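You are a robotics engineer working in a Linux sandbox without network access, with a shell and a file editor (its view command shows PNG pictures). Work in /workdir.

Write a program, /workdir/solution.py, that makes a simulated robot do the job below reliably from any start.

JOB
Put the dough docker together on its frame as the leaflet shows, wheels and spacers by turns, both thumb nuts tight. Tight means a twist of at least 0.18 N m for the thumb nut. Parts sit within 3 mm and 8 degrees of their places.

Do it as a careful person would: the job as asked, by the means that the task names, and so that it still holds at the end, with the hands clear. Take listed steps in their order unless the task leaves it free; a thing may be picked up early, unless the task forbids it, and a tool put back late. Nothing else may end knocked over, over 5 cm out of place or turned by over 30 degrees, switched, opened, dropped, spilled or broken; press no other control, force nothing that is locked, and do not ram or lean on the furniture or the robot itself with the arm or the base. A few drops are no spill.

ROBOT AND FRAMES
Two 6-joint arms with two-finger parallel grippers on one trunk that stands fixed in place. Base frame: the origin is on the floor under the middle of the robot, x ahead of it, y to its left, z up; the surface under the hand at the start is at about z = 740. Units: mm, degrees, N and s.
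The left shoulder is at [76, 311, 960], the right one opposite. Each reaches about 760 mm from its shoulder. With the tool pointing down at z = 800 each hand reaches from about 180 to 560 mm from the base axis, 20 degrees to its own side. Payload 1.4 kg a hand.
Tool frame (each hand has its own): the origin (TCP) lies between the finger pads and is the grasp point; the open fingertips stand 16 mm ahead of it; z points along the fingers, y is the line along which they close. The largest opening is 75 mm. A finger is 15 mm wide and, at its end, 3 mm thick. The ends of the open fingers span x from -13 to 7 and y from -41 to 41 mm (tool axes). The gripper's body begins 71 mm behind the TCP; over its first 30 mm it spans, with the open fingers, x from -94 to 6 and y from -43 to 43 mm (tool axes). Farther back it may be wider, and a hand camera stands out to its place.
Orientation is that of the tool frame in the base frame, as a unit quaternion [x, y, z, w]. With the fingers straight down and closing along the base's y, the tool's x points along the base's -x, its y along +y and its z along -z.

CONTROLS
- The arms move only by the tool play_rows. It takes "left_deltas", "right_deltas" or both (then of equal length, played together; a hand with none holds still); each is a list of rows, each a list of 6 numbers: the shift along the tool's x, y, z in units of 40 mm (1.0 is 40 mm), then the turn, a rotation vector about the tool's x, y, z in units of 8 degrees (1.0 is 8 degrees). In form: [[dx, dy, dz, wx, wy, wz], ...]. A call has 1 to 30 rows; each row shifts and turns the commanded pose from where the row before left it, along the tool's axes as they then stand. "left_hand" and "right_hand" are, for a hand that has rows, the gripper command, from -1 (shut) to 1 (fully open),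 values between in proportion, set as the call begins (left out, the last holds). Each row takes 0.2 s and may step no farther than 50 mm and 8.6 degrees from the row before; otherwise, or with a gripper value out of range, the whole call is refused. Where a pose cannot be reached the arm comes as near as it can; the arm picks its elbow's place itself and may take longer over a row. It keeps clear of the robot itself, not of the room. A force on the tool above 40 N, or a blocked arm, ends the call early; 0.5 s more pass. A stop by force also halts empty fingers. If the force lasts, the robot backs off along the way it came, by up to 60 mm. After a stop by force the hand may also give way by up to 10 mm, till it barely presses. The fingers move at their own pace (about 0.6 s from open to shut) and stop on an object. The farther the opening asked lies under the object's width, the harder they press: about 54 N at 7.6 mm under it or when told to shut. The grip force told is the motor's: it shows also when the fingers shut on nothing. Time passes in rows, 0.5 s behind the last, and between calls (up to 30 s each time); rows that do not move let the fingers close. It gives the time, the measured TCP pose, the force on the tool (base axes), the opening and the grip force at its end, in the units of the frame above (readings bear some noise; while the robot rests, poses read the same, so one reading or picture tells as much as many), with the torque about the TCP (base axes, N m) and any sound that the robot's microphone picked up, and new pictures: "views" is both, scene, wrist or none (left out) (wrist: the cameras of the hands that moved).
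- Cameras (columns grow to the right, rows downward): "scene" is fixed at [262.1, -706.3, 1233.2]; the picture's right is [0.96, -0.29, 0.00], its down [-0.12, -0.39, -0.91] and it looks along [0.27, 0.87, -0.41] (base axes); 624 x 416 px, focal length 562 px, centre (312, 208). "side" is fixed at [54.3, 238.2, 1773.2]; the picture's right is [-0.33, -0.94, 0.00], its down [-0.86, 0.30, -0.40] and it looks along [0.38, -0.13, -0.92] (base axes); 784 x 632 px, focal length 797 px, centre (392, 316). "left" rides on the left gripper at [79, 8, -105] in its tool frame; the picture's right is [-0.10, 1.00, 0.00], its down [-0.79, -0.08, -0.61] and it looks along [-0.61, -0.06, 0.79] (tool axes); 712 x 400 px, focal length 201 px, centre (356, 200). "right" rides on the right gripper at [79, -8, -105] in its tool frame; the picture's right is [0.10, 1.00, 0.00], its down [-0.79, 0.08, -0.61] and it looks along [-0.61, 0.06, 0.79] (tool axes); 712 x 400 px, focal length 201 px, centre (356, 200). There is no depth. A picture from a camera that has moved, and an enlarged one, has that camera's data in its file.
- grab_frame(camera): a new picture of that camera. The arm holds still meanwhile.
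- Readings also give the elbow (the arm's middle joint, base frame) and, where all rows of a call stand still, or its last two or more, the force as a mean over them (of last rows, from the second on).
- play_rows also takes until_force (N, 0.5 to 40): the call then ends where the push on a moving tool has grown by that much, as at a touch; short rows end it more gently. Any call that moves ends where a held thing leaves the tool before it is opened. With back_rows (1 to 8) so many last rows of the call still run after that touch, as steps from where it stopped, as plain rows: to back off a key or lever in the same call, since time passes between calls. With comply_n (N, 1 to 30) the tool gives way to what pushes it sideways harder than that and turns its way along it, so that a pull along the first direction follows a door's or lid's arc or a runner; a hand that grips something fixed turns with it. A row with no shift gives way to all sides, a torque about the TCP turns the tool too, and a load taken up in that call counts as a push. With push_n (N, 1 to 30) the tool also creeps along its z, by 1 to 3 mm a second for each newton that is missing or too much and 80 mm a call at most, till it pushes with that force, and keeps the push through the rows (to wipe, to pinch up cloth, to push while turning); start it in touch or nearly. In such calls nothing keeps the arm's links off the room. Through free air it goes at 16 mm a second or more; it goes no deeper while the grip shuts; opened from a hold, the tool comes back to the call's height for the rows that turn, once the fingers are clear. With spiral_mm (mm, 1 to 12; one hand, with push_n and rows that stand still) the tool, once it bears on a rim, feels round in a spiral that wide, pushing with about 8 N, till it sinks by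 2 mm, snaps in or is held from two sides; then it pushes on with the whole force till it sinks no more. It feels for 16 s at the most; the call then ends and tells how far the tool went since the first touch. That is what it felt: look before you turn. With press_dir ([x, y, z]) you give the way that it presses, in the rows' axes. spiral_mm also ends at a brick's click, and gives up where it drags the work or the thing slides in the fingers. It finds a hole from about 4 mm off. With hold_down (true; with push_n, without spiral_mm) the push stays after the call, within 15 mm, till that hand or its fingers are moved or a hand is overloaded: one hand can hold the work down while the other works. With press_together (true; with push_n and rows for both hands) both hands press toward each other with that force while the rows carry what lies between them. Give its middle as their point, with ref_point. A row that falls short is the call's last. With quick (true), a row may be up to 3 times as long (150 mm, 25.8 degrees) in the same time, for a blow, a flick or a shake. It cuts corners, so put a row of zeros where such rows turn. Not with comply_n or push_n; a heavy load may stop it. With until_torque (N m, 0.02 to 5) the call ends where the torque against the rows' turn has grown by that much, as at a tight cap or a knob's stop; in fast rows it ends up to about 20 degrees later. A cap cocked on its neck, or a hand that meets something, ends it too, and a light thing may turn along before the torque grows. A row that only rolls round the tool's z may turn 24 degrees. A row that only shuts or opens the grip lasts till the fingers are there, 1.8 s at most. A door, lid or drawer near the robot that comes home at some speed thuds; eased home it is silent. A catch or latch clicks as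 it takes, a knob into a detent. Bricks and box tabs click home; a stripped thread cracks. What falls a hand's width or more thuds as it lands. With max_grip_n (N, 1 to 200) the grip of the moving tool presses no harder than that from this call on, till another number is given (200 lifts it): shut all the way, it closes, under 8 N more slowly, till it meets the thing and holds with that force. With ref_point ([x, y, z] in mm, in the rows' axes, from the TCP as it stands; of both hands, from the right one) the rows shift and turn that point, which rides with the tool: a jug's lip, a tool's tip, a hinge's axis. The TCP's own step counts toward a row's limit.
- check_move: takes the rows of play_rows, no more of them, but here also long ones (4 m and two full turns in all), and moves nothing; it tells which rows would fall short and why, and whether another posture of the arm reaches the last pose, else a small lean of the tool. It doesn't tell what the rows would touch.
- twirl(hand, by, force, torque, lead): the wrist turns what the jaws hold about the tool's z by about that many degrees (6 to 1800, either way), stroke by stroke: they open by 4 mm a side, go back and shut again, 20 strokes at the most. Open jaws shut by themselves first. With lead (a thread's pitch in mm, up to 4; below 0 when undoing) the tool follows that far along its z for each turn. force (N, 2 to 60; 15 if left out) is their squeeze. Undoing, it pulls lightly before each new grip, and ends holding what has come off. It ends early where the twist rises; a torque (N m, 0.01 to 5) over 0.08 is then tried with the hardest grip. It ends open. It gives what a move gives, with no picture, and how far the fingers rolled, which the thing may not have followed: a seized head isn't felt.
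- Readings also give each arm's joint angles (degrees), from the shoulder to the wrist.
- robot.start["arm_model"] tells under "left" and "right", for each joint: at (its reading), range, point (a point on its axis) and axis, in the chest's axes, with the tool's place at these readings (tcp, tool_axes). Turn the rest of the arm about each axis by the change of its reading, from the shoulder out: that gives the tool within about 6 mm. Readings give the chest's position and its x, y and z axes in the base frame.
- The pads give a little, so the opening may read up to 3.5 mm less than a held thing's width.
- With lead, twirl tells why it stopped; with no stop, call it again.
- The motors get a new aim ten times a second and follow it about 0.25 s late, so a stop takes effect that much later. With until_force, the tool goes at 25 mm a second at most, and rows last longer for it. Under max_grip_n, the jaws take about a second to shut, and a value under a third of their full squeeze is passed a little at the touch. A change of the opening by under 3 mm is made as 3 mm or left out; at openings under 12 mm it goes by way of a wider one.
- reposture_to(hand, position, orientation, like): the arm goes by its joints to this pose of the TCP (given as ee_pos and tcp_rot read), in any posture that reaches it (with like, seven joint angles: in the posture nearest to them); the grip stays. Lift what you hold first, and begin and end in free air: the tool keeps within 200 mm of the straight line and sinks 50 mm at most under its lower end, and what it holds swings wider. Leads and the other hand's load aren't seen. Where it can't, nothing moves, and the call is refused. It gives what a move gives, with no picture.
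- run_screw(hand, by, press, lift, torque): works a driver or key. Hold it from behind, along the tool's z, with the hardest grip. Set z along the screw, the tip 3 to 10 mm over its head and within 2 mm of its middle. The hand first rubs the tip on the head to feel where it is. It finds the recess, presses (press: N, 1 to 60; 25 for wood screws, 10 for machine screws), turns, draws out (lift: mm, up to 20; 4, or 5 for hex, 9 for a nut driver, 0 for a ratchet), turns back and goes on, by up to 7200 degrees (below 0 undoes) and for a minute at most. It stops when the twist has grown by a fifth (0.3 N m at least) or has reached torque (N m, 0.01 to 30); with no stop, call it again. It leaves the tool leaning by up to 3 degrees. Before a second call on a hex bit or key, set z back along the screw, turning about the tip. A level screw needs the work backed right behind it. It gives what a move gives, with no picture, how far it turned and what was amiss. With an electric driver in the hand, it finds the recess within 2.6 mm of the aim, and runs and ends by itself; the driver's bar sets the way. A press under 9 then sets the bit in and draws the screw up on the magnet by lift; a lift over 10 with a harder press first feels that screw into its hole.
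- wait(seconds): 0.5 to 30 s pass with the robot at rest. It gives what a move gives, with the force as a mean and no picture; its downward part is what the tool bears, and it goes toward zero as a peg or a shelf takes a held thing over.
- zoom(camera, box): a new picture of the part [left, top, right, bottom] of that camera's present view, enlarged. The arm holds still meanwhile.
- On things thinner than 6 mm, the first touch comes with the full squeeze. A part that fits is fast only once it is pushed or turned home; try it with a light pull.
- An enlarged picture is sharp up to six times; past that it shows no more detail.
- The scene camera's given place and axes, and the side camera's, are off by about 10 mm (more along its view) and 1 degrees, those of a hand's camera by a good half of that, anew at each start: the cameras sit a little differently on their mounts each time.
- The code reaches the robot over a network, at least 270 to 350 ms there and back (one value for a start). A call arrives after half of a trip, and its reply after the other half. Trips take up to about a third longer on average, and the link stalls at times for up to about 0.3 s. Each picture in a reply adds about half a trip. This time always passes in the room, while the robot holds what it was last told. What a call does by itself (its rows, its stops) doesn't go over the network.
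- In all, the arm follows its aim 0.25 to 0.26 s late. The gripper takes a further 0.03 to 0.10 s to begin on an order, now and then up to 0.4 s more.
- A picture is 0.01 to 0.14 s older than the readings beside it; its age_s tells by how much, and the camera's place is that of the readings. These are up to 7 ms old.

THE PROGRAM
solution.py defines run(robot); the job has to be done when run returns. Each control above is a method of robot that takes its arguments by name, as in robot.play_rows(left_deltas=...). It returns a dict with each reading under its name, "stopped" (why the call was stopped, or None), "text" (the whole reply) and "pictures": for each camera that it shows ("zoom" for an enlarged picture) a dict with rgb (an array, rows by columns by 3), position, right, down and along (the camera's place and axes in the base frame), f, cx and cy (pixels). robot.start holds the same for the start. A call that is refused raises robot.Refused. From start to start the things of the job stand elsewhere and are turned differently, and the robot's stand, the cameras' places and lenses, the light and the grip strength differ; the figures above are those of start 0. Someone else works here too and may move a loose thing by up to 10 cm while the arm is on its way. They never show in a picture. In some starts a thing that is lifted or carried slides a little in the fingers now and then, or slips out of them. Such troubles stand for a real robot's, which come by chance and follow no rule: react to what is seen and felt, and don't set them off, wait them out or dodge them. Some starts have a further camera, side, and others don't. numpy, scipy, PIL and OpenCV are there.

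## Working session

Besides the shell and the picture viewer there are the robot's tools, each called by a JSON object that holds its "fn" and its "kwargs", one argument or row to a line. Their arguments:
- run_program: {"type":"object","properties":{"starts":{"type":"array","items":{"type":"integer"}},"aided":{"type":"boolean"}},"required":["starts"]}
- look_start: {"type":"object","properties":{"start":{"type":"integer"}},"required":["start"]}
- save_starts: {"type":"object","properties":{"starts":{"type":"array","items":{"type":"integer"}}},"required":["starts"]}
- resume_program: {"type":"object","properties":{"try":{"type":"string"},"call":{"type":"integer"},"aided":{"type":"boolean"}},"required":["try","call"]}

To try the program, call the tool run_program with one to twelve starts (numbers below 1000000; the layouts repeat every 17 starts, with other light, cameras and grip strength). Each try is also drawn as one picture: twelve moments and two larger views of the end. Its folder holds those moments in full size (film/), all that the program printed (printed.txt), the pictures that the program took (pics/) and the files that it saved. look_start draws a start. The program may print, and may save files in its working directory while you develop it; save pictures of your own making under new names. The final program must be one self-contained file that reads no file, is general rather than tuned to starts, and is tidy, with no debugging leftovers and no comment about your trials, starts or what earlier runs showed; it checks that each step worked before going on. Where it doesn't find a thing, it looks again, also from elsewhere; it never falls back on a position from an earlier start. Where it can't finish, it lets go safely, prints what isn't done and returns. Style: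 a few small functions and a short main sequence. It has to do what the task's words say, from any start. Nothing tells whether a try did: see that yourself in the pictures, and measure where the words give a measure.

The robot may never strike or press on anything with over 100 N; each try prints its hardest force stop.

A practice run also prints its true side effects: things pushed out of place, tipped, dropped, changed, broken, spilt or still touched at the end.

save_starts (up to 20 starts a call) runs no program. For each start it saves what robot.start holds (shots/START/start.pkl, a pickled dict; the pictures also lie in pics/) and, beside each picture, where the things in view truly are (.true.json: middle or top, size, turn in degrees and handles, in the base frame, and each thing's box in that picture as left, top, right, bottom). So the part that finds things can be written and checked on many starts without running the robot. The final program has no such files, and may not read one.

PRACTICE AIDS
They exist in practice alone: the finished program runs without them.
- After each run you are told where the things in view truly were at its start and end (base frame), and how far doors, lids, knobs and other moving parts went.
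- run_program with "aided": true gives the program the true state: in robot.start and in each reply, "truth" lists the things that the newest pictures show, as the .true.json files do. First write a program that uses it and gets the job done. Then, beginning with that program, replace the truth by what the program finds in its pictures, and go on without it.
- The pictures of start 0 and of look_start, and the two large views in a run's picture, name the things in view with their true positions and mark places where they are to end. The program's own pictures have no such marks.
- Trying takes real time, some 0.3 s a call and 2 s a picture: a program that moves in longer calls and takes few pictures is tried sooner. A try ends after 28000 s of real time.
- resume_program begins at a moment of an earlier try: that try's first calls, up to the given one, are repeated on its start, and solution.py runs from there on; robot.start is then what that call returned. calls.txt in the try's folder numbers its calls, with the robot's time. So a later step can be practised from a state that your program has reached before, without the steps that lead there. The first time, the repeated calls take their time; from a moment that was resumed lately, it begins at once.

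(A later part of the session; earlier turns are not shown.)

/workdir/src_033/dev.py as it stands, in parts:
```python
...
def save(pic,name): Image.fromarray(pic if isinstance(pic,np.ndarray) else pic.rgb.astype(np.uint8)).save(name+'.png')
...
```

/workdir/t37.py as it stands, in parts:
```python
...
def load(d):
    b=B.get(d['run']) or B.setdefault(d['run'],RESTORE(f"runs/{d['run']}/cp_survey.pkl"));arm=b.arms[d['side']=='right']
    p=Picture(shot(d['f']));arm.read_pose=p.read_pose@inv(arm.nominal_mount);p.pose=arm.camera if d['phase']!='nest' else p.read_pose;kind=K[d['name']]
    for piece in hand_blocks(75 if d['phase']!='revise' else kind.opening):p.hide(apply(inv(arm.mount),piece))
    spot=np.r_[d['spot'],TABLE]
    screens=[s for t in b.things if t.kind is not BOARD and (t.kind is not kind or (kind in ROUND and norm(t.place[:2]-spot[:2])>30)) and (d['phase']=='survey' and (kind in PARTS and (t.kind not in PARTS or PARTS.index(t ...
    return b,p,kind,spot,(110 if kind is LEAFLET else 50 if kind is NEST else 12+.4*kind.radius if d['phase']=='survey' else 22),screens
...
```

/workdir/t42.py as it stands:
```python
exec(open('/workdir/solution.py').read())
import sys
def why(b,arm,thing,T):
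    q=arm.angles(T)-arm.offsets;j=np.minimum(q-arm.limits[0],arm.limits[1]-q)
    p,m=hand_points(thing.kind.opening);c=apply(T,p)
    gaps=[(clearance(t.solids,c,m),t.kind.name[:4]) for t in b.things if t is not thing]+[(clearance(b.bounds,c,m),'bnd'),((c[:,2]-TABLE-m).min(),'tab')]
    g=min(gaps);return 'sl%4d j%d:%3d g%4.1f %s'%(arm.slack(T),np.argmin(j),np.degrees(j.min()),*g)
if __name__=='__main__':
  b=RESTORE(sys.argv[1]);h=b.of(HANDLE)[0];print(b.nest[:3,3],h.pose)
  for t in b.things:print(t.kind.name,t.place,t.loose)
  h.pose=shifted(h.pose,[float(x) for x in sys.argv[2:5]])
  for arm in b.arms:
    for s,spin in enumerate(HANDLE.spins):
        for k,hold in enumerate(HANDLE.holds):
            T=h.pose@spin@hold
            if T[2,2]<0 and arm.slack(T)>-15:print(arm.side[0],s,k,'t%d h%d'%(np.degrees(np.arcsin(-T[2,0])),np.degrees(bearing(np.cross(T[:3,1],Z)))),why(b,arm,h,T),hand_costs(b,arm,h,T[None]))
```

View /tmp/a.png

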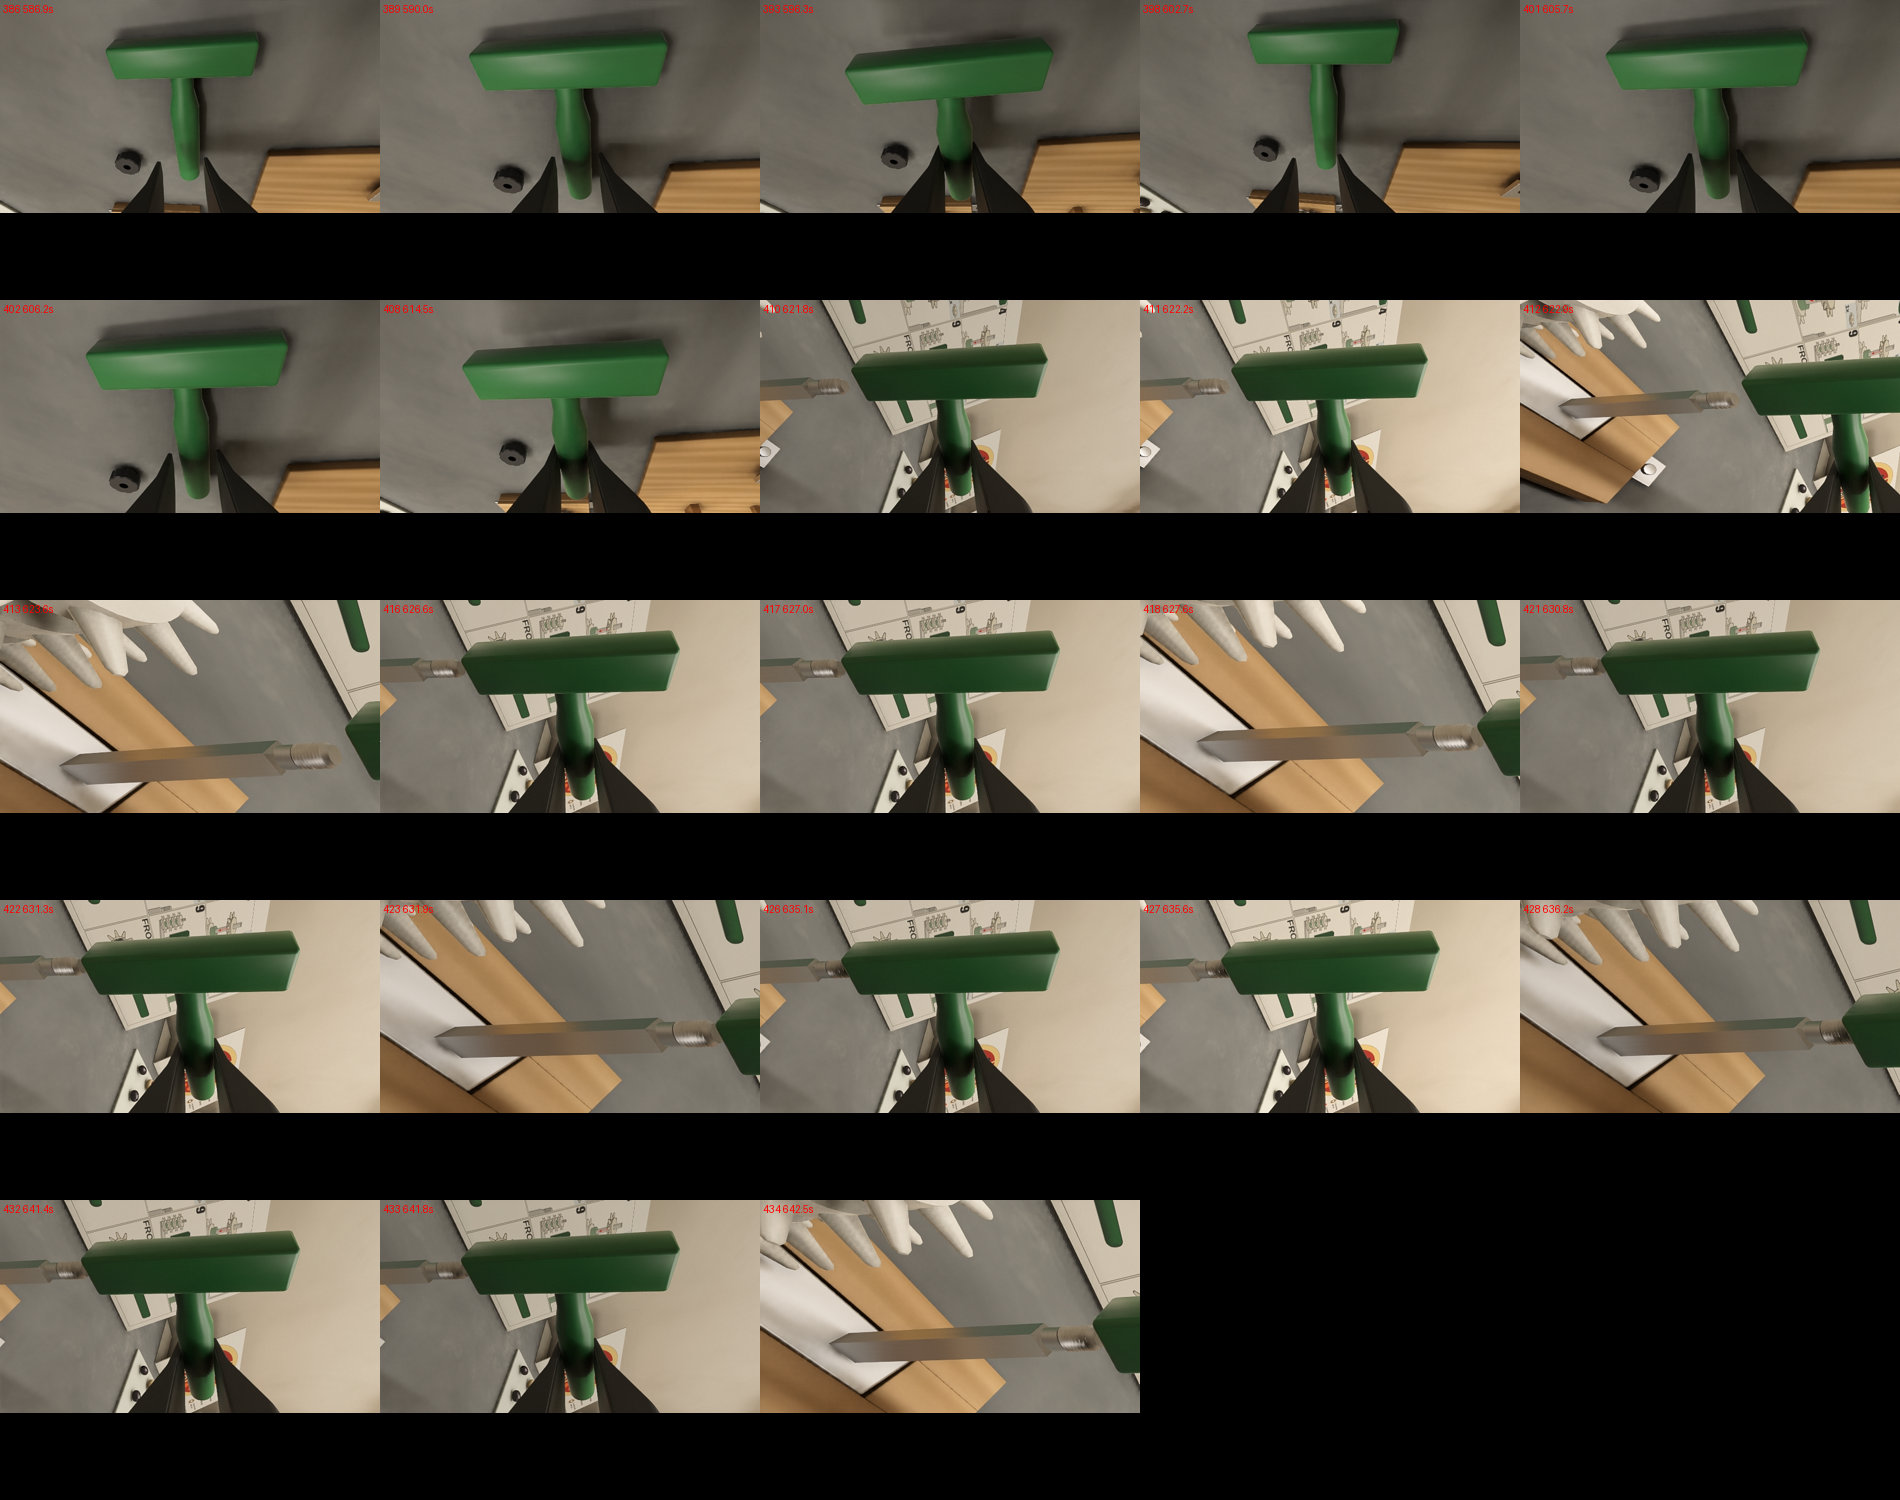

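View /tmp/b.png

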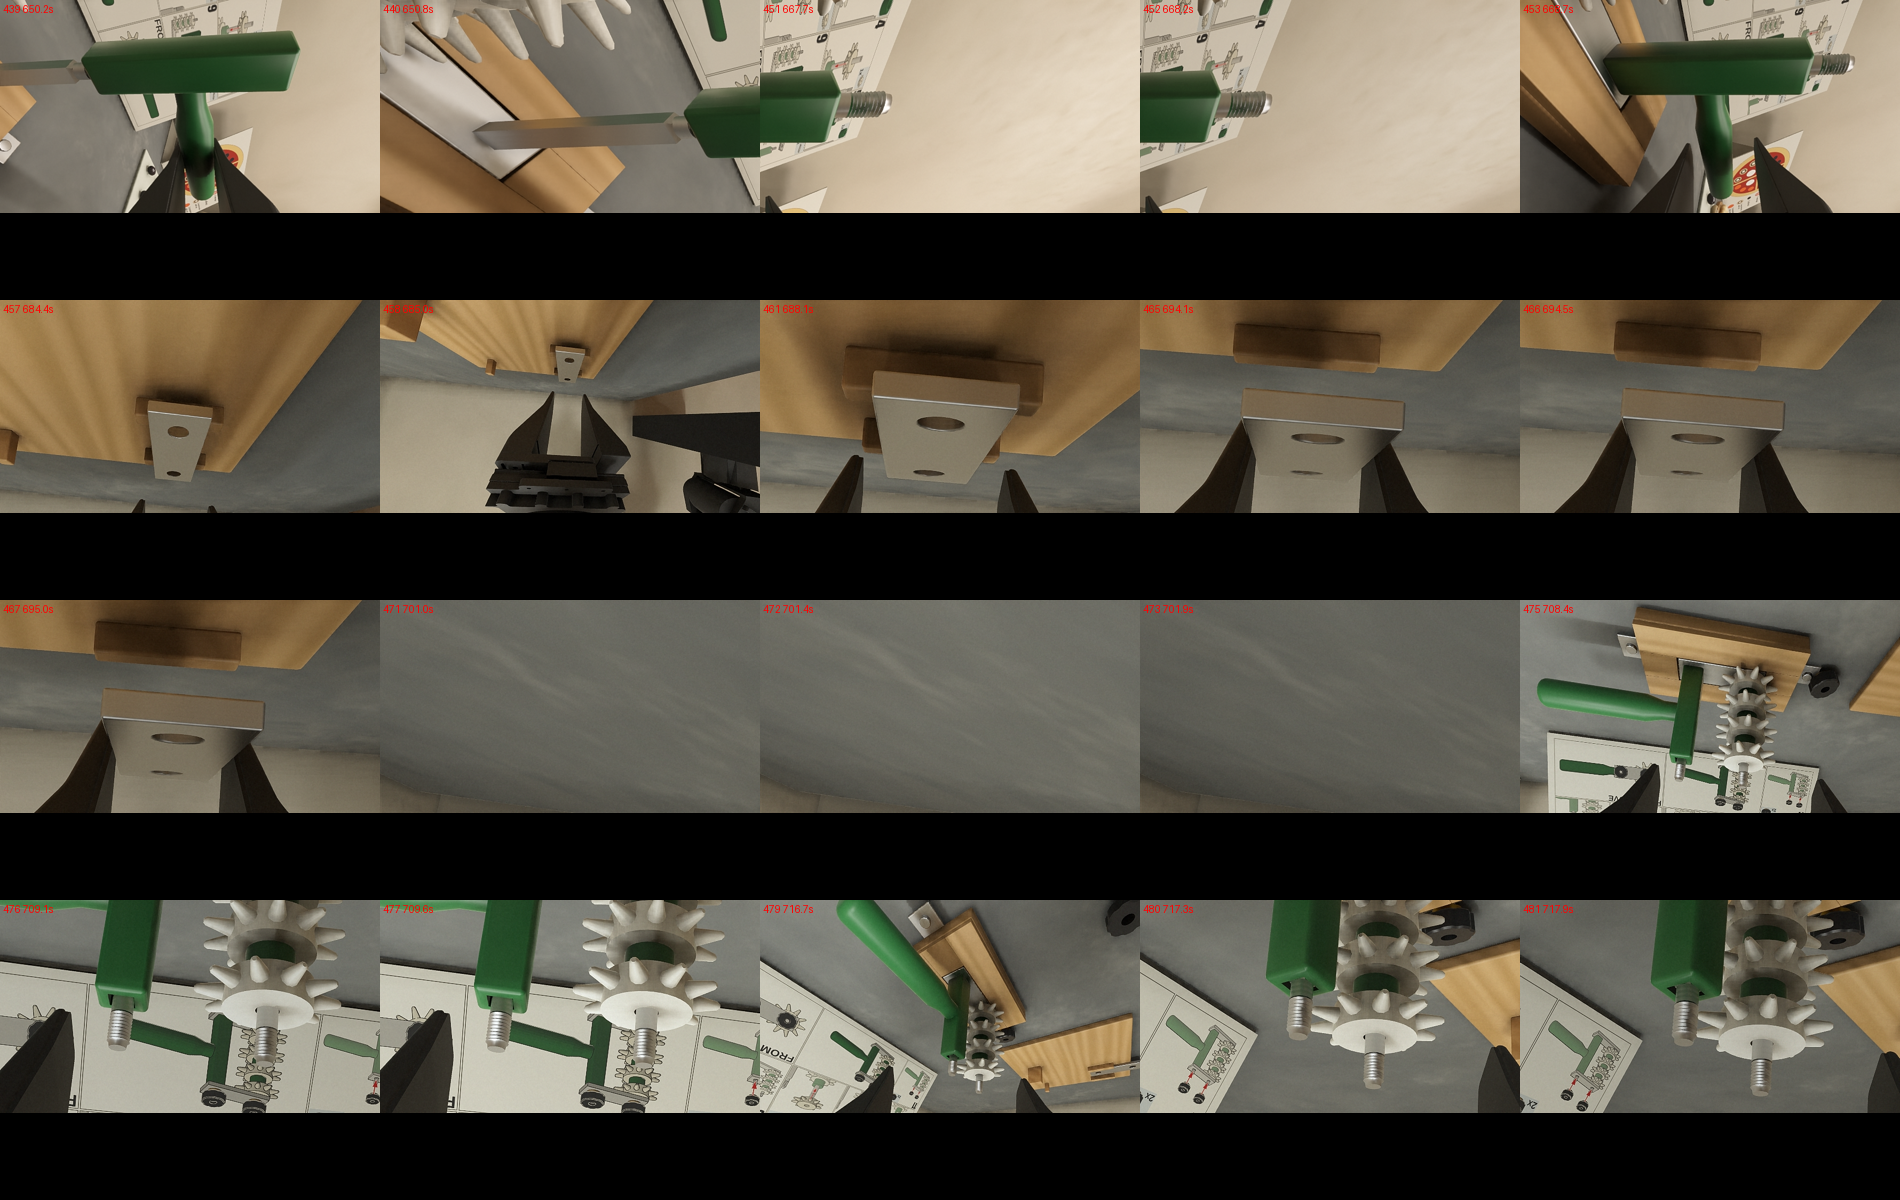

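```bash
cd /workdir && python3 - <<'E'
import glob,json,re
calls=[l.split() for l in open('runs/034_start84/calls.txt') if 'zoom' in l]
pics=sorted(glob.glob('runs/034_start84/pics/*_zoom.png'))
from PIL import Image, ImageDraw
sel=[]
for c,p in zip(calls,pics):
    if 482<=int(c[0])<=505:
        j=json.load(open(p[:-4]+'.json'))
        print(c[0],c[1],p[-12:],[round(x) for x in j.get('position',[0,0,0])])
        sel.append((c,p))
def mont(sel,out,cols=3,w=560):
    H=316
    M=Image.new('RGB',(w*cols,H*((len(sel)+cols-1)//cols)))
    for k,(c,p) in enumerate(sel):
        i=Image.open(p).convert('RGB'); i.thumbnail((w,H))
        ImageDraw.Draw(i).text((3,3),f'{c[0]} {c[1]}s',fill=(255,0,0))
        M.paste(i,((k%cols)*w,(k//cols)*H))
    M.save(out)
mont(sel[:12],'/tmp/a.png')
E
cat src/g_see.py; cat src/dev.py; cat build.sh
```

```text
485 729.8 530_zoom.png [194, 252, 1108]
486 730.3 531_zoom.png [194, 252, 1108]
487 731.6 532_zoom.png [194, 252, 1108]
489 735.2 534_zoom.png [183, 285, 1023]
490 735.8 535_zoom.png [183, 285, 1023]
493 740.7 538_zoom.png [190, 253, 1107]
494 741.2 539_zoom.png [190, 253, 1107]
496 745.2 541_zoom.png [186, 282, 1024]
497 745.7 542_zoom.png [186, 282, 1024]
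500 750.7 545_zoom.png [192, 252, 1107]
501 751.2 546_zoom.png [192, 252, 1107]
503 754.8 548_zoom.png [184, 286, 1025]
504 755.3 549_zoom.png [184, 286, 1025]
# ---------------------------------------------------------------- finding and measuring things

# Views of the bench: azimuth towards the arm's own side (degrees), reach and height (mm), tilt (degrees).
SURVEY_VIEWS = [(-25, 250, 1040, 22), (-12, 430, 1000, 24), (-12, 230, 1030, 0), (14, 330, 1020, 20),
                (-38, 430, 1000, 18), (-20, 480, 1040, 5)]


def below(T):
    return np.r_[T[:2, 3], TABLE]


def view_bench(arm, view):
    azimuth, reach, height, tilt = view
    azimuth *= np.sign(arm.base[1]) * DEG
    arm.travel(pointing(arm.base + rot(azimuth * Z) @ [reach, 0, height], azimuth, tilt * DEG), opening=75)
    return arm.look()


def patches(picture, kind, low, high):
    """Places on the table between two corners that stand out in the kind's colour, the clearest first."""
    step = 3.0
    grid = np.stack(np.meshgrid(*(np.arange(a, b, step) for a, b in zip(low, high)), [TABLE + 12]), -1)[:, :, 0]
    pixels = picture.project(apply(inv(picture.pose), grid))
    seen, colours = picture.shows(pixels), np.log(picture.sample(pixels) + 8) @ np.transpose([LIGHT, WOOD, GREEN])
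    table = np.median(colours[seen & (colours[..., 1] <= np.median(colours[seen, 1]))], 0)
    likeness = np.exp(-np.square((colours - table - kind.colour) / (0.55, 0.27, 0.25)).sum(-1))

    def mean(radius):
        total, weight = (ndimage.gaussian_filter(a * seen, radius / step) for a in (likeness, 1.0))
        return total / (weight + 0.05)

    score = (mean(0.55 * kind.patch) - mean(1.5 * kind.patch)) * seen
    peaks = (score == ndimage.maximum_filter(score, int(2.5 * kind.patch / step))) & (score > 0.1)
    peaks[[0, -1]] = peaks[:, [0, -1]] = False
    return list(grid[peaks][np.argsort(-score[peaks])] - 12 * Z)


def match(picture, outline, guess, doubt, turn, screens=(), strict=False):
    """Fits an outline that may lie this far from the guess (mm, radians), behind these solids.

    Returns its pose and the share of it that was found; unless strict, edges of any tone count in the end.
    """
    screens = [solid.placed(inv(guess)) for solid in screens if solid.distance(guess[:3, 3]) < 150]

    def model(eye):
        return clear_of(screens, outline(eye), eye, (-90, 0))

    T = inv(picture.pose) @ guess
    shown, whole = model(inv(T)[:3, 3]), outline(inv(T)[:3, 3])
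    if len(shown) < 12:
        return guess, 0.0
    middle = at(T, shown[:, :3].mean(0))
    T[:3, 3] = slide(model, picture, T, picture.f * doubt / max(middle[2], 0.5 * norm(middle)))[:3, 3]
    sigma = np.r_[np.full(3, 0.6 * doubt), np.broadcast_to(turn, 3)]
    T, _, _ = fit(model, picture, T, sigma, (14, 9, 6))
    T, share, _ = fit(model if strict else lambda eye: toneless(model(eye)), picture, T, sigma, (5, 3, 3))
    return picture.pose @ T, share * min(1, len(shown) / len(whole) / 0.7)


def search(picture, outline, guesses, doubt, turn, screens):
    """Matches one guess after another until one fits well; returns the best pose and its share."""
    best, most = None, 0
    for guess in guesses:
        T, share = match(picture, outline, guess, doubt, turn, screens)
        if share > most + 0.03 or best is None:
            best, most = T, share
        if most > 0.85:
            break
    return best, most


def refine(picture, kind, T, doubt, screens, pivot, turns=spins(1)):
    """Searches near a pose: in these turns, then nearer and farther, then swung about a pivot."""
    guesses = [*T @ turns, *shifted(T, np.outer([-0.04, 0.04], (T - picture.pose)[:3, 3]))]
    guesses += [turned(T, angle * DEG * axis, pivot) for angle in (10, -10, 20, -20, 30, -30) for axis in T[:3, :3].T]
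    return search(picture, lambda eye: toneless(kind.outline(eye)), guesses, doubt, (0.04, 0.04, 0.06), screens)


def identify(picture, kind, spot, doubt, least, screens=(), last=None):
    """The pose of a thing that lies near a spot as it last did or in one of its usual ways.

    None if less than the least share of its outline is found.
    """
    guesses = [last] * (last is not None) + list(shifted(kind.guesses, spot))
    T, share = search(picture, kind.outline, guesses, doubt, kind.turn, screens)
    if kind in PARTS and 0.5 < share < 0.8:
        T, share = refine(picture, kind, T, 4, screens, T[:3, 3])
    DBG('  identify', kind.name, spot[:2], share, T[:3, 3])
    SHOW(picture, T, kind.outline, 'id_' + kind.name[:5])
    if share < least or abs(apply(T, kind.hull)[:, 2].min() - TABLE - 10) > 30 + doubt / 3:
        return None
    return T @ spins(2, X)[1] if kind in (WHEEL, SPACER, PLATE) and T[2, 2] < -0.3 else T


def close_up(arm, kind, T, doubt):
    return arm.look(np.vstack([apply(shifted(T, d), kind.hull) for d in corners(np.eye(4), (doubt + 3,) * 3)]))


def measure(arm, kind, T, doubt=4, screens=(), turns=spins(1)):
    """The pose of a part at the fingers that is close to where it is expected, in one of these turns."""
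    picture, hull = close_up(arm, kind, T, doubt), apply(inv(arm.pose) @ T, kind.hull)
    if kind is PLATE and len(near := hull[hull[:, 0] > 8]):     # its near end is in front of the fingers
        picture.reveal(apply(inv(arm.mount), np.vstack([near + d for d in corners(np.eye(4), (2, 2, 2))])))
    seen, share = refine(picture, kind, T, doubt, screens, at(arm.pose, PAD), turns)
    DBG('  measure', kind.name, share, (seen - T)[:3, 3], np.degrees(twist(inv(T) @ seen)[3:]))
    SHOW(picture, seen, kind.outline, 'm_' + kind.name[:5])
    if share < 0.62:
        raise Trouble(f'the {kind.name} is not where it should be')
    return seen


def find_nest(arms):
    for view in SURVEY_VIEWS:
        for arm in arms:
            for spot in patches(view_bench(arm, view), NEST, (250, -350), (750, 350))[:3]:
                picture = arm.look(corners(pose(p=spot), (90, 130, 40)))
                if (T := identify(picture, NEST, spot, 50, 0.75)) is not None:
                    return pose(rot(bearing(T[:3, 0]) * Z), [*T[:2, 3], TABLE + NEST_HEIGHT])
            park(arm)
    raise Trouble('the frame was not found')


class Bench:
    """What is known of the things on the table."""

    def __init__(self, arms, nest):
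        self.arms, self.nest, self.things = arms, nest, [Thing(NEST, nest, loose=False)]
        self.low, self.high = (225, nest[1, 3] - 295), nest[:2, 3] + (280, 510)
        self.bounds = [block(at(nest, (0, -710, 0)), (600, 400, 12)), block(at(nest, (0, 710, 0)), (600, 200, 600)),
                       block((0, 0, 500), (186, 700, 358))]       # the next job's tray, the wall, the robot
        self.busy = self.load = None        # the arm at work, and what it holds
        self.hold, self.failed = np.eye(4), []      # the hold last aimed at, and those that did no good

    def of(self, kind):
        return [thing for thing in self.things if thing.kind is kind]

    def loose(self, kind):
        return [thing for thing in self.of(kind) if thing.loose]

    def forget(self, *things):
        self.things = [thing for thing in self.things if thing not in things]

    def crowds(self, thing, kind, within):
        """Whether a thing lies this close to a part of this kind, or may be hiding one."""
        hides = not thing.moved and len(self.of(kind)) < kind.count
        return hides or any(clearance(thing.solids, other.hull) < within for other in self.loose(kind))

    def solids(self, but=None):
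        return self.bounds + [solid for thing in self.things if thing is not but for solid in thing.solids]

    def screens(self, but=None):
        """The solids that may stand in the way of a view."""
        return [solid for thing in self.things if thing is not but and thing.kind is not BOARD
                for solid in thing.solids]

    def use(self, arm):
        """Gets the other arm out of the way."""
        if self.busy not in (None, arm):
            park(self.busy)
        self.busy = arm

    def grounded(self, kind, T, way=Z, most=7):
        """The pose moved along the way, by the small error that would leave a thing in the air or in the table."""
        hull = apply(T, kind.hull)
        board = [solid for thing in self.of(BOARD) for solid in thing.solids if kind in PARTS]
        gap = min(hull[:, 2].min() - TABLE, clearance(board, hull))
        return shifted(T, -np.clip(gap, -most, most) * way / way[2])

    def candidates(self, picture, kind):
        """Where a thing of this kind may lie, how far from there, and in what pose most likely."""
        if kind is LEAFLET:
            return [(at(self.nest, (200, 0, -NEST_HEIGHT)), 110, None)]
        for thing in self.things:
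            for solid in thing.solids * (thing.kind is not BOARD):
                picture.hide(apply(inv(picture.pose), solid.points()))
        spots = patches(picture, kind, self.low, self.high)[:kind.count - len(self.of(kind)) + 2]
        racks = [board.pose @ RACK for board in self.of(BOARD) if kind is PLATE]
        return [(below(T), 15, T) for T in racks] + [(spot, 12 + 0.4 * kind.radius, None) for spot in spots]

    def survey(self, kinds):
        """Looks from one place after another until all things of these kinds are known; at first it is choosy."""
        rounds = [(SURVEY_VIEWS[:3], 0.8), (SURVEY_VIEWS[3:], 0.7)]
        for arm, view, least in [(arm, view, least) for views, least in rounds for arm in self.arms for view in views]:
            missing = [kind for kind in kinds if len(self.of(kind)) < kind.count]
            if not missing:
                return
            self.use(arm)
            picture = view_bench(arm, view)
            DBG('view', arm.side, view, [k.name for k in missing])
            for kind in missing:
                for spot, doubt, likely in self.candidates(picture, kind):
                    if len(self.of(kind)) < kind.count:
                        self.inspect(arm, kind, spot, doubt, least, likely)

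    def inspect(self, arm, kind, spot, doubt, least, likely):
        picture = arm.look(corners(pose(p=spot + 10 * Z), np.array([1, 1, 0.4]) * (kind.radius + doubt)))
        T = identify(picture, kind, spot, doubt, least, self.screens(), likely)
        if T is not None:
            T = self.grounded(kind, T, (picture.pose - T)[:3, 3], 40)
            new = all(norm(T[:3, 3] - thing.place) > 25 for thing in self.loose(kind))
            if new and clearance(self.screens(), T[None, :3, 3]) > 0:
                self.things.append(Thing(kind, T, loose=kind in PARTS))

    def examine(self, thing):
        """Takes the nearer camera close to a thing and looks anew."""
        arm = min(self.arms, key=lambda arm: norm(thing.place - arm.base))
        azimuth, reach = arm.azimuth(thing.place), norm((thing.place - arm.base)[:2])
        self.use(arm)
        spot = arm.base + rot(azimuth * Z) @ [max(reach - 140, 200), 0, CROSSING + 30]
        arm.travel(pointing(spot, azimuth, np.interp(reach, [300, 700], [0, 30]) * DEG), opening=75)
        self.revise(arm, thing)

    def revise(self, arm, thing):
        """Looks anew at a thing and its close neighbours, and returns its pose as this arm sees it."""
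        picture = close_up(arm, thing.kind, thing.pose, 22)
        seen = identify(picture, thing.kind, below(thing.pose), 22, 0.66, self.screens(thing), thing.pose)
        if seen is None:
            self.forget(thing)
            raise Trouble(f'a {thing.kind.name} is no longer where it was')
        thing.pose = self.grounded(thing.kind, seen)
        for other in self.things:
            if other is not thing and (other.loose or other.kind is BOARD) and clearance(other.solids, thing.hull) < 30:
                T, share = match(close_up(arm, other.kind, other.pose, 14), other.kind.outline, other.pose, 14,
                                 np.minimum(other.kind.turn, 0.04), self.screens(other))
                DBG('  neighbour', other.kind.name, share, (T - other.pose)[:3, 3])
                if share > 0.5:
                    other.pose = self.grounded(other.kind, T)
        return seen


import pickle,time
from PIL import Image
np.set_printoptions(precision=2,suppress=True,linewidth=200)
def DBG(*a):
    with open('log.txt','a') as f: print(*[('%.2f'%x if isinstance(x,(float,np.floating)) else x) for x in a],file=f)
def truth(robot,word,reply=None):
    return [t for t in (reply or robot.start)['truth'] if word in t['name']]
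def fixed_zoom(robot,cam,c,half,name=None):
    p=Picture(robot.start['pictures'][cam]);u=p.project(apply(inv(p.read_pose),corners(pose(p=c),half)))
    size=p.size*np.clip((np.ptp(u,axis=0)/p.size).max(),1/6,1);k=np.clip((u.min(0)+u.max(0)-size)/2,0,p.size-size)
    r=robot.zoom(camera=cam,box=np.r_[k,k+size].tolist())
    if name:Image.fromarray(r['pictures']['zoom']['rgb']).save(name+'.png')
    return r
def draw(pic,T,model,scale=1,im=None,col=(255,0,255)):
    if im is None: im=cv2.resize(pic.rgb.astype(np.uint8),None,fx=scale,fy=scale,interpolation=cv2.INTER_CUBIC)
    u,n=contour(pic,T,model(inv(T)[:3,3]))
    for p in u[pic.shows(u)]:cv2.circle(im,tuple(np.round(((p+.5)*scale-.5)*16).astype(int)),10,col,-1,cv2.LINE_AA,4)
    return im
def save(pic,name): Image.fromarray(pic if isinstance(pic,np.ndarray) else pic.rgb.astype(np.uint8)).save(name+'.png')
def keep(pic): 
    d=dict(pic.__dict__);d['rgb']=pic.rgb.astype(np.uint8);return d
def revive(d):
    p=Picture.__new__(Picture);p.__dict__.update(d);p.rgb=d['rgb'].astype(np.float32);p.__dict__.setdefault('free',np.pad(np.ones(p.size[::-1]-8,np.uint8),4));return p
def dump_state(arms,nest,name='state.pkl'):
    pickle.dump(dict(nest=nest,arms={a.side:{k:(keep(v) if k=='lens' else v) for k,v in a.__dict__.items() if k not in('robot','reply')} for a in arms}),open(name,'wb'))


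class Spy:
    """counts calls, keeps the last truth"""
    def __init__(s,r,n=0): s.r=r;s.start=r.start;s.Refused=r.Refused;s.last=r.start;s.n=n;s.t=0
    def __getattr__(s,k):
        def f(**kw):
            x=getattr(s.r,k)(**kw);s.n+=1;s.t=x.get('time',s.t)
            if x.get('truth'):s.last=x
            if x.get('stopped'):DBG('  STOPPED',k,x['stopped'])
            for l in x['text'].split('\n'):
                if 'sound' in l.lower() or 'heard' in l.lower() or 'out of reach' in l:DBG('  SOUND',l)
            return x
        return f
def CHECKPOINT(bench,name):
    r=bench.arms[0].robot
    d=dict(n=r.n,nest=bench.nest,busy=bench.busy and bench.busy.side,things=[(t.kind.name,t.pose,t.loose) for t in bench.things],
           arms={a.side:{k:(keep(v) if k=='lens' else v) for k,v in a.__dict__.items() if k not in('robot','reply')} for a in bench.arms})
    pickle.dump(d,open(f'cp_{name}.pkl','wb'));DBG('CHECKPOINT',name,'call',r.n,'time',r.t)
def RESTORE(path,robot=None):
    d=pickle.load(open(path,'rb'));arms=[];robot=robot and Spy(robot,d['n'])
    for side,v in d['arms'].items():
        a=Arm.__new__(Arm);a.__dict__.update(v);a.lens=revive(a.lens);a.robot=robot;arms.append(a)
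        if a.aim.shape==(6,):
            A,B=a.forward(a.aim),a.forward(a.aim-a.sag);a.aim=A;a.sag=np.r_[(A-B)[:3,3],rotvec(A[:3,:3]@B[:3,:3].T)]
        a.limits[0,2]=2*DEG
        if robot and side+'_ee_pos' in robot.start:a.take(robot.start)
    b=Bench(arms,d['nest']);K={k.name:k for k in [NEST,BOARD,LEAFLET]+PARTS}
    b.things=[Thing(K[n],T,l) for n,T,l in d['things']];b.busy=next((a for a in arms if a.side==d['busy']),None)
    return b
def SHOW(picture,T,outline,name):
    SHOW.n=getattr(SHOW,'n',0)+1
    im=draw(picture,inv(picture.pose)@T,outline) if T is not None else picture.rgb.astype(np.uint8)
    Image.fromarray(im[::-1,::-1].copy()).save(f'v{SHOW.n:03d}_{name.strip()}.jpg',quality=88)


def describe(b,p):
    if not np.isfinite(p.cost):return '%s@%d,%d INF'%(p.thing.kind.name[:2],*p.thing.place[:2])
    G=p.thing.pose@p.spin@p.hold
    return '%s@%d,%d %s c%.1f t%d h%d%s'%(p.thing.kind.name[:2],*p.thing.place[:2],p.arm.side[0],p.cost,np.degrees(np.arcsin(-G[2,0])),np.degrees(wrap(bearing(np.cross(G[:3,1],Z))-p.arm.azimuth(G[:3,3]))),'' if p.rest is None else ' ->%d,%d y%d T%d'%(*p.rest[:2,3],np.degrees(bearing(p.rest[:3,0])),np.degrees(np.arccos(p.rest[2,2]))))
def TRUE_ERROR(d):
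    try:
        r=d.arm.robot;word=d.kind.name.split()[-1];p=(d.bench.load or d.thing).pose[:3,3]
        n=min(truth(r,word,r.last),key=lambda t:norm(np.array(t['centre'])-p));f=truth(r,'frame',r.last)[0]
        return 'true',(np.array(n['centre'])-np.array(f['centre'])).tolist(),'tilts',n['tilt'],f['tilt'],'yaws',n['yaw'],f['yaw']
    except Exception as x:return ''


def JOINTLOG(arm,aims=None,free=None):
    import sys
    if aims is not None:
        f=sys._getframe(2);names=[]
        while f and len(names)<4:names.append(f.f_code.co_name);f=f.f_back
        JOINTLOG.row=dict(side=arm.side,aims=np.array(aims),free=free,target=arm.target.copy(),sag=arm.sag.copy(),lead=arm.lead.copy(),before=arm.angles(arm.read_pose),who=names)
    else:
        with open('joints.pkl','ab') as f:pickle.dump(dict(JOINTLOG.row,read=arm.angles(arm.read_pose),miss=arm.miss,ft=arm.reply[arm.side+'_ft_force'],tq=arm.reply[arm.side+'_wrist_torque'],n=getattr(arm.robot,'n',0)),f)




def PROBE(w,twist):
    if twist>.09 and 'truth' in w.arm.robot.start:
        w.arm.look(corners(pose(p=w.thing.place),(30,30,20)));DBG('    probe',twist,w.depth,TRUE_ERROR(w))
#!/bin/bash
# usage: build.sh extra.py...
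cat src/[a-c]_*.py src/dev.py src/[d-y]_*.py "$@" > solution.py; python3 -m py_compile solution.py
```

View /tmp/a.png

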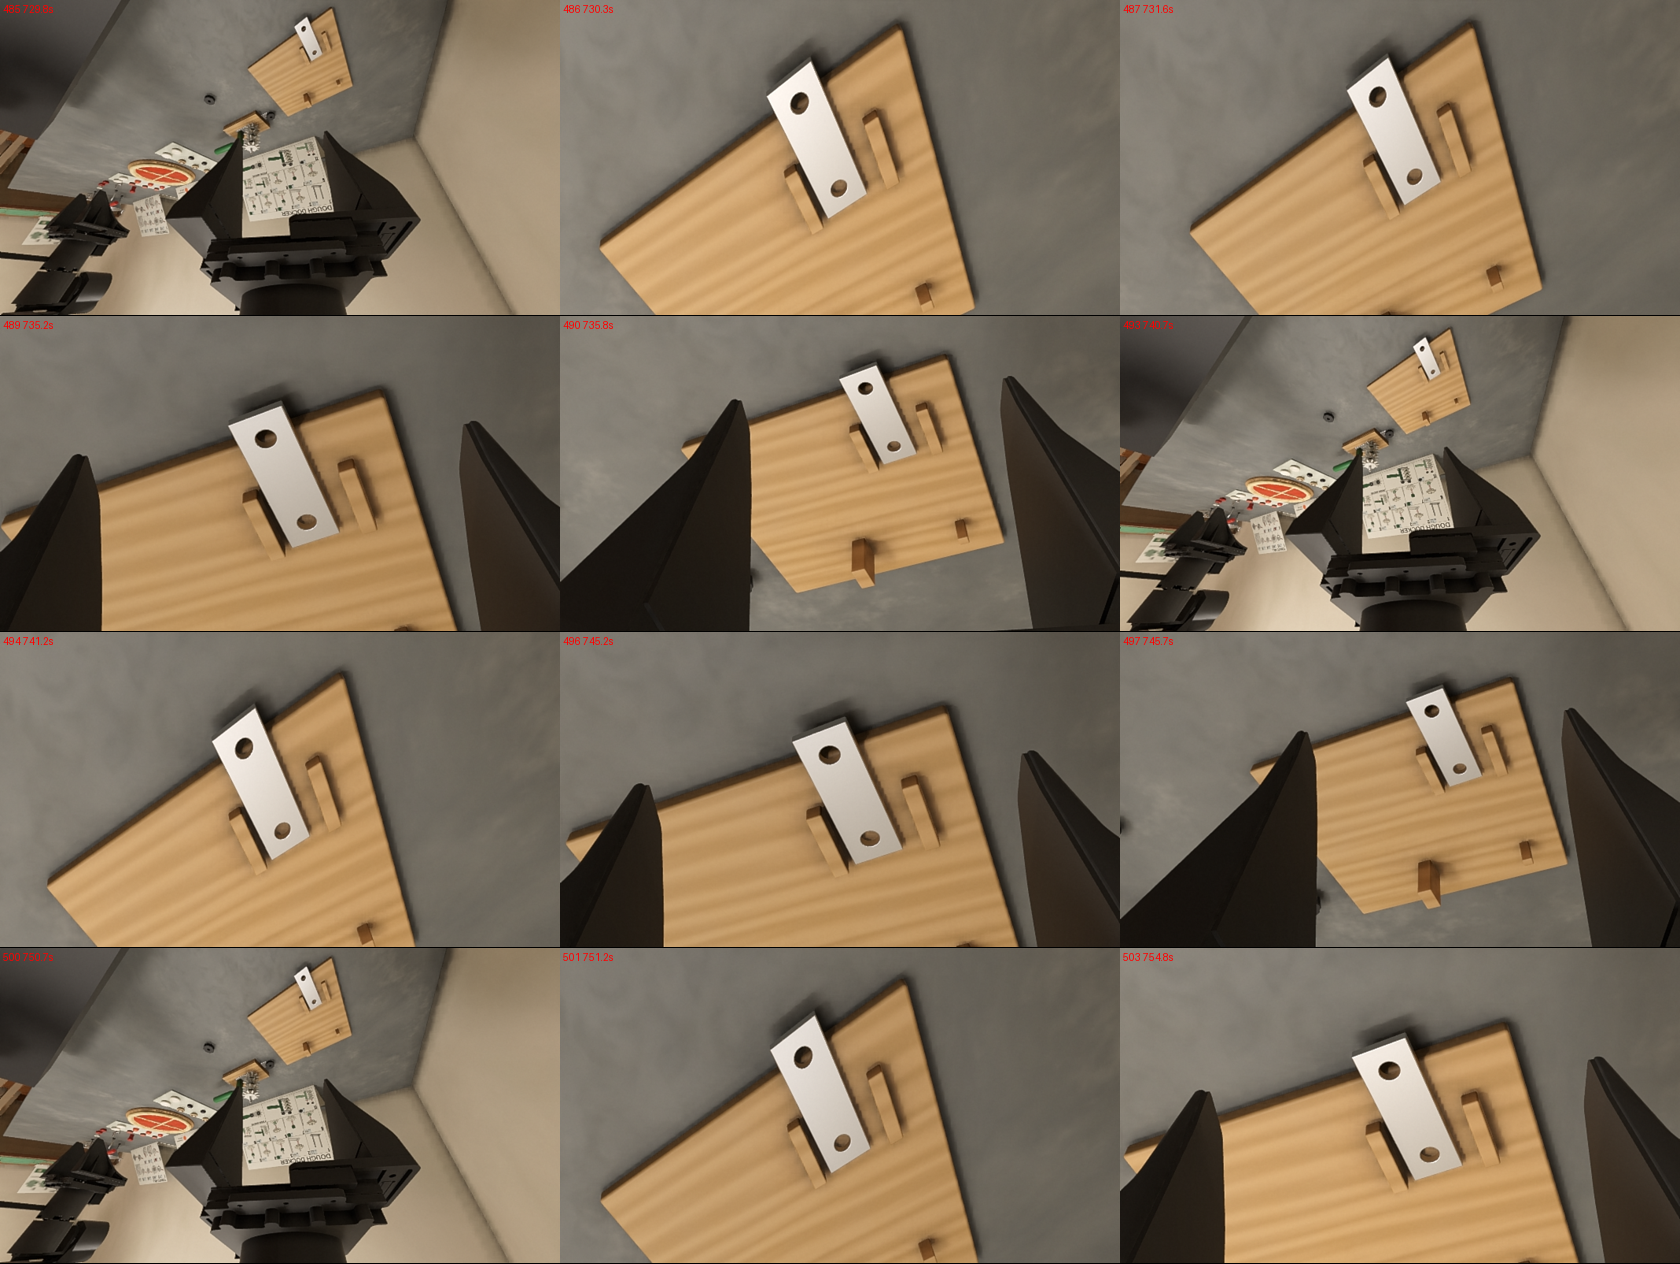

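```bash
cd /workdir && head -50 t54.py t55.py t56.py | cut -c1-220; ls runs | grep -E '^03[0-4]' | tr '\n' ' '; ls runs/031_start63 2>/dev/null | grep cp_ ; grep -n "def hand_points" -A28 src/*.py | cut -c1-170; grep -n "ROD_Y\b.*=" src/*.py
```

```text
==> t54.py <==
# random places for a part in real benches: how often is there no hold?
exec(open('solution.py').read())
import sys,glob
def DBG(*a):pass
kind={k.name[:2]:k for k in PARTS}[sys.argv[1]];rng=np.random.default_rng(int(sys.argv[2]));N=int(sys.argv[3])
F=sorted(glob.glob('runs/03[01]_*/cp_survey.pkl'));res=[]
def sample():
  while True:
    f=F[rng.integers(len(F))];b=RESTORE(f)
    if not b.of(kind):continue
    t=b.of(kind)[0];bd=b.of(BOARD)[0]
    p=np.array([rng.uniform(290,b.nest[0,3]+215),b.nest[1,3]+rng.uniform(-250 if kind is not HANDLE else -60,460),TABLE])
    T=pose(rot(rng.uniform(0,6.283)*Z),p)@(lying(11.3,roll=90+rng.uniform(-2.5,2.5))[0]@pose(p=-55*X) if kind is HANDLE else lying(-kind.mouth)[0])
    t.pose=T
    if clearance(b.solids(t),t.hull)<3:
        t.pose=shifted(T,10*Z)
        if clearance(b.solids(t),t.hull+Z)<0.5 or bd.solids[0].distance(np.r_[t.hull.mean(0)[:2],745])>-4:continue
    return f,b,t
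if __name__=='__main__':
  for n in range(N):
    f,b,t=sample();c=taking_costs(b,t).min();m=t.hull.mean(0)
    res.append((f,t.pose,c))
    if c>9:print(f[5:16],'nest',b.nest[:2,3].round(),'at',m.round(),'yaw %d'%np.degrees(bearing(t.pose[:3,0])),'cost %.1f'%c,'reach %d'%min(norm((m-a.base)[:2]) for a in b.arms),flush=True)
  pickle.dump(res,open(f'/tmp/mc_{sys.argv[1]}_{sys.argv[2]}.pkl','wb'));print('inf',sum(r[2]==np.inf for r in res),'of',N)

==> t55.py <==
exec(open('t42.py').read().split("if __name__")[0])
def DBG(*a):pass
import glob
kind={k.name[:2]:k for k in PARTS}[sys.argv[1]]
for g in glob.glob(f'/tmp/mc_{sys.argv[1]}_*.pkl'):
  for f,T,c in pickle.load(open(g,'rb')):
    if c<np.inf:continue
    b=RESTORE(f);t=b.of(kind)[0];t.pose=T;out=[]
    for k in range(3):
        ways=list(product([t],b.arms,(0.5,) if kind in ROUND else(.15,.5,.85),(50,55,60,64),(-1,1)));costs=[hand_costs(b,w[1],w[0],raking(*w)).sum() for w in ways]
        w=ways[np.argmin(costs)];out.append('rake %.1f %s %s'%(min(costs),w[1].side[0],w[2:]))
        if min(costs)==np.inf:break
        s,_,e=raking(*w);t.pose=shifted(t.pose,0.7*(e-s)[:3,3]);c=taking_costs(b,t).min();out.append('take %.1f'%c)
        if c<np.inf:break
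    print(f[5:16],apply(T,kind.hull).mean(0).round(),'yaw %d'%np.degrees(bearing(T[:3,0])),*out)

==> t56.py <==
# how marginal is each layout? plans with the things' estimates disturbed
exec(open('solution.py').read())
import sys,glob
def DBG(*a):pass
rng=np.random.default_rng(0)
for f in sorted(glob.glob('runs/03[01]_*/cp_survey.pkl'))[int(sys.argv[1])::2]:
    b=RESTORE(f);out=[]
    for t in b.things:
        if t.loose:
            T=t.pose;c=[]
            for k in range(6):
                t.pose=b.grounded(t.kind,shifted(T,rng.normal(0,[4,4,0]))@pose(rot(rng.normal(0,1.5*DEG,3))));c.append(taking_costs(b,t).min())
            t.pose=T
            if max(c)>7:out.append('%s@%d,%d %s'%(t.kind.name[:2],*t.place[:2],np.round(c,0)))
    print(f[5:16],int(f[14:16])%17,*out,flush=True)
030_start51 030_start53 030_start55 030_start56 030_start57 030_start60 030_start61 030_start62 030_start63 030_start64 030_start65 030_start66 031_start68 031_start69 031_start70 031_start71 031_start72 031_start73 031_start74 031_start75 031_start76 031_start77 031_start78 031_start79 032_start71 033_start77 034_start111 034_start80 034_start81 034_start82 034_start83 034_start84 034_start85 034_start89 034_start91 034_start92 034_start94 034_start96 src/d_arm.py:24:def hand_points(opening):
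src/d_arm.py-25-    """Points all over the hand and its camera, with the margin that each is to keep from things."""
src/d_arm.py-26-    blocks = hand_blocks(opening)
src/d_arm.py-27-    camera = [corners(pose(p=[79, 0, -105]), [13, 21, 13]), corners(pose(p=[25, 0, -112]), [40, 8, 6])]
src/d_arm.py-28-    points = np.vstack([skin(blocks[0], 12), skin(blocks[1], 22)] + [skin(b, 9) for b in [*blocks[2:], *camera]])
src/d_arm.py-29-    points = points[np.unique(np.round(points / (5, 3, 5)), axis=0, return_index=True)[1]]
src/d_arm.py-30-    return points, np.interp(points[:, 2], [-70, -20, 5], [2.5, 0.5, -1.5])
src/d_arm.py-31-
src/d_arm.py-32-
src/d_arm.py-33-def in_plane(v, out):
src/d_arm.py-34-    """Vectors in an arm's upright plane, as complex numbers: height + outwards * i."""
src/d_arm.py-35-    return v[..., 2] + 1j * (v * out).sum(-1)
src/d_arm.py-36-
src/d_arm.py-37-
src/d_arm.py-38-class Arm:
src/d_arm.py-39-    """One arm with its camera. Poses are true ones: the readings corrected by the calibration."""
src/d_arm.py-40-
src/d_arm.py-41-    def __init__(self, robot, side):
src/d_arm.py-42-        self.robot, self.side = robot, side
src/d_arm.py-43-        start, model = robot.start, robot.start['arm_model'][side]
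src/d_arm.py-44-        chest = pose(np.array(start['chest axes']).T, start['chest position'])
src/d_arm.py-45-        self.zero = np.array(model['at'])[JOINTS] * DEG
src/d_arm.py-46-        self.limits = np.array(model['range'])[JOINTS].T * DEG
src/d_arm.py-47-        self.points = apply(chest, np.array(model['point'])[JOINTS])
src/d_arm.py-48-        self.axes = unit(np.array(model['axis'])[JOINTS] @ chest[:3, :3].T)
src/d_arm.py-49-        self.home = chest @ pose(Rotation.from_matrix(np.array(model['tool_axes']).T).as_matrix(), model['tcp'])
src/d_arm.py-50-        self.base, self.out = self.points[0] * [1, 1, 0], np.cross(self.axes[1], Z)
src/d_arm.py-51-        wrist = self.points[4] + (self.points[5] - self.points[4]) @ self.axes[4] * self.axes[4]
src/d_arm.py-52-        bends = in_plane(np.vstack([self.points[1:4], wrist]) - self.base, self.out)
src/a_geo.py:23:ROD_Y, POST_Y, STUD_TOP = 26.0, -26.0, 107.5    # in the nest's axes, from the middle of its top
```

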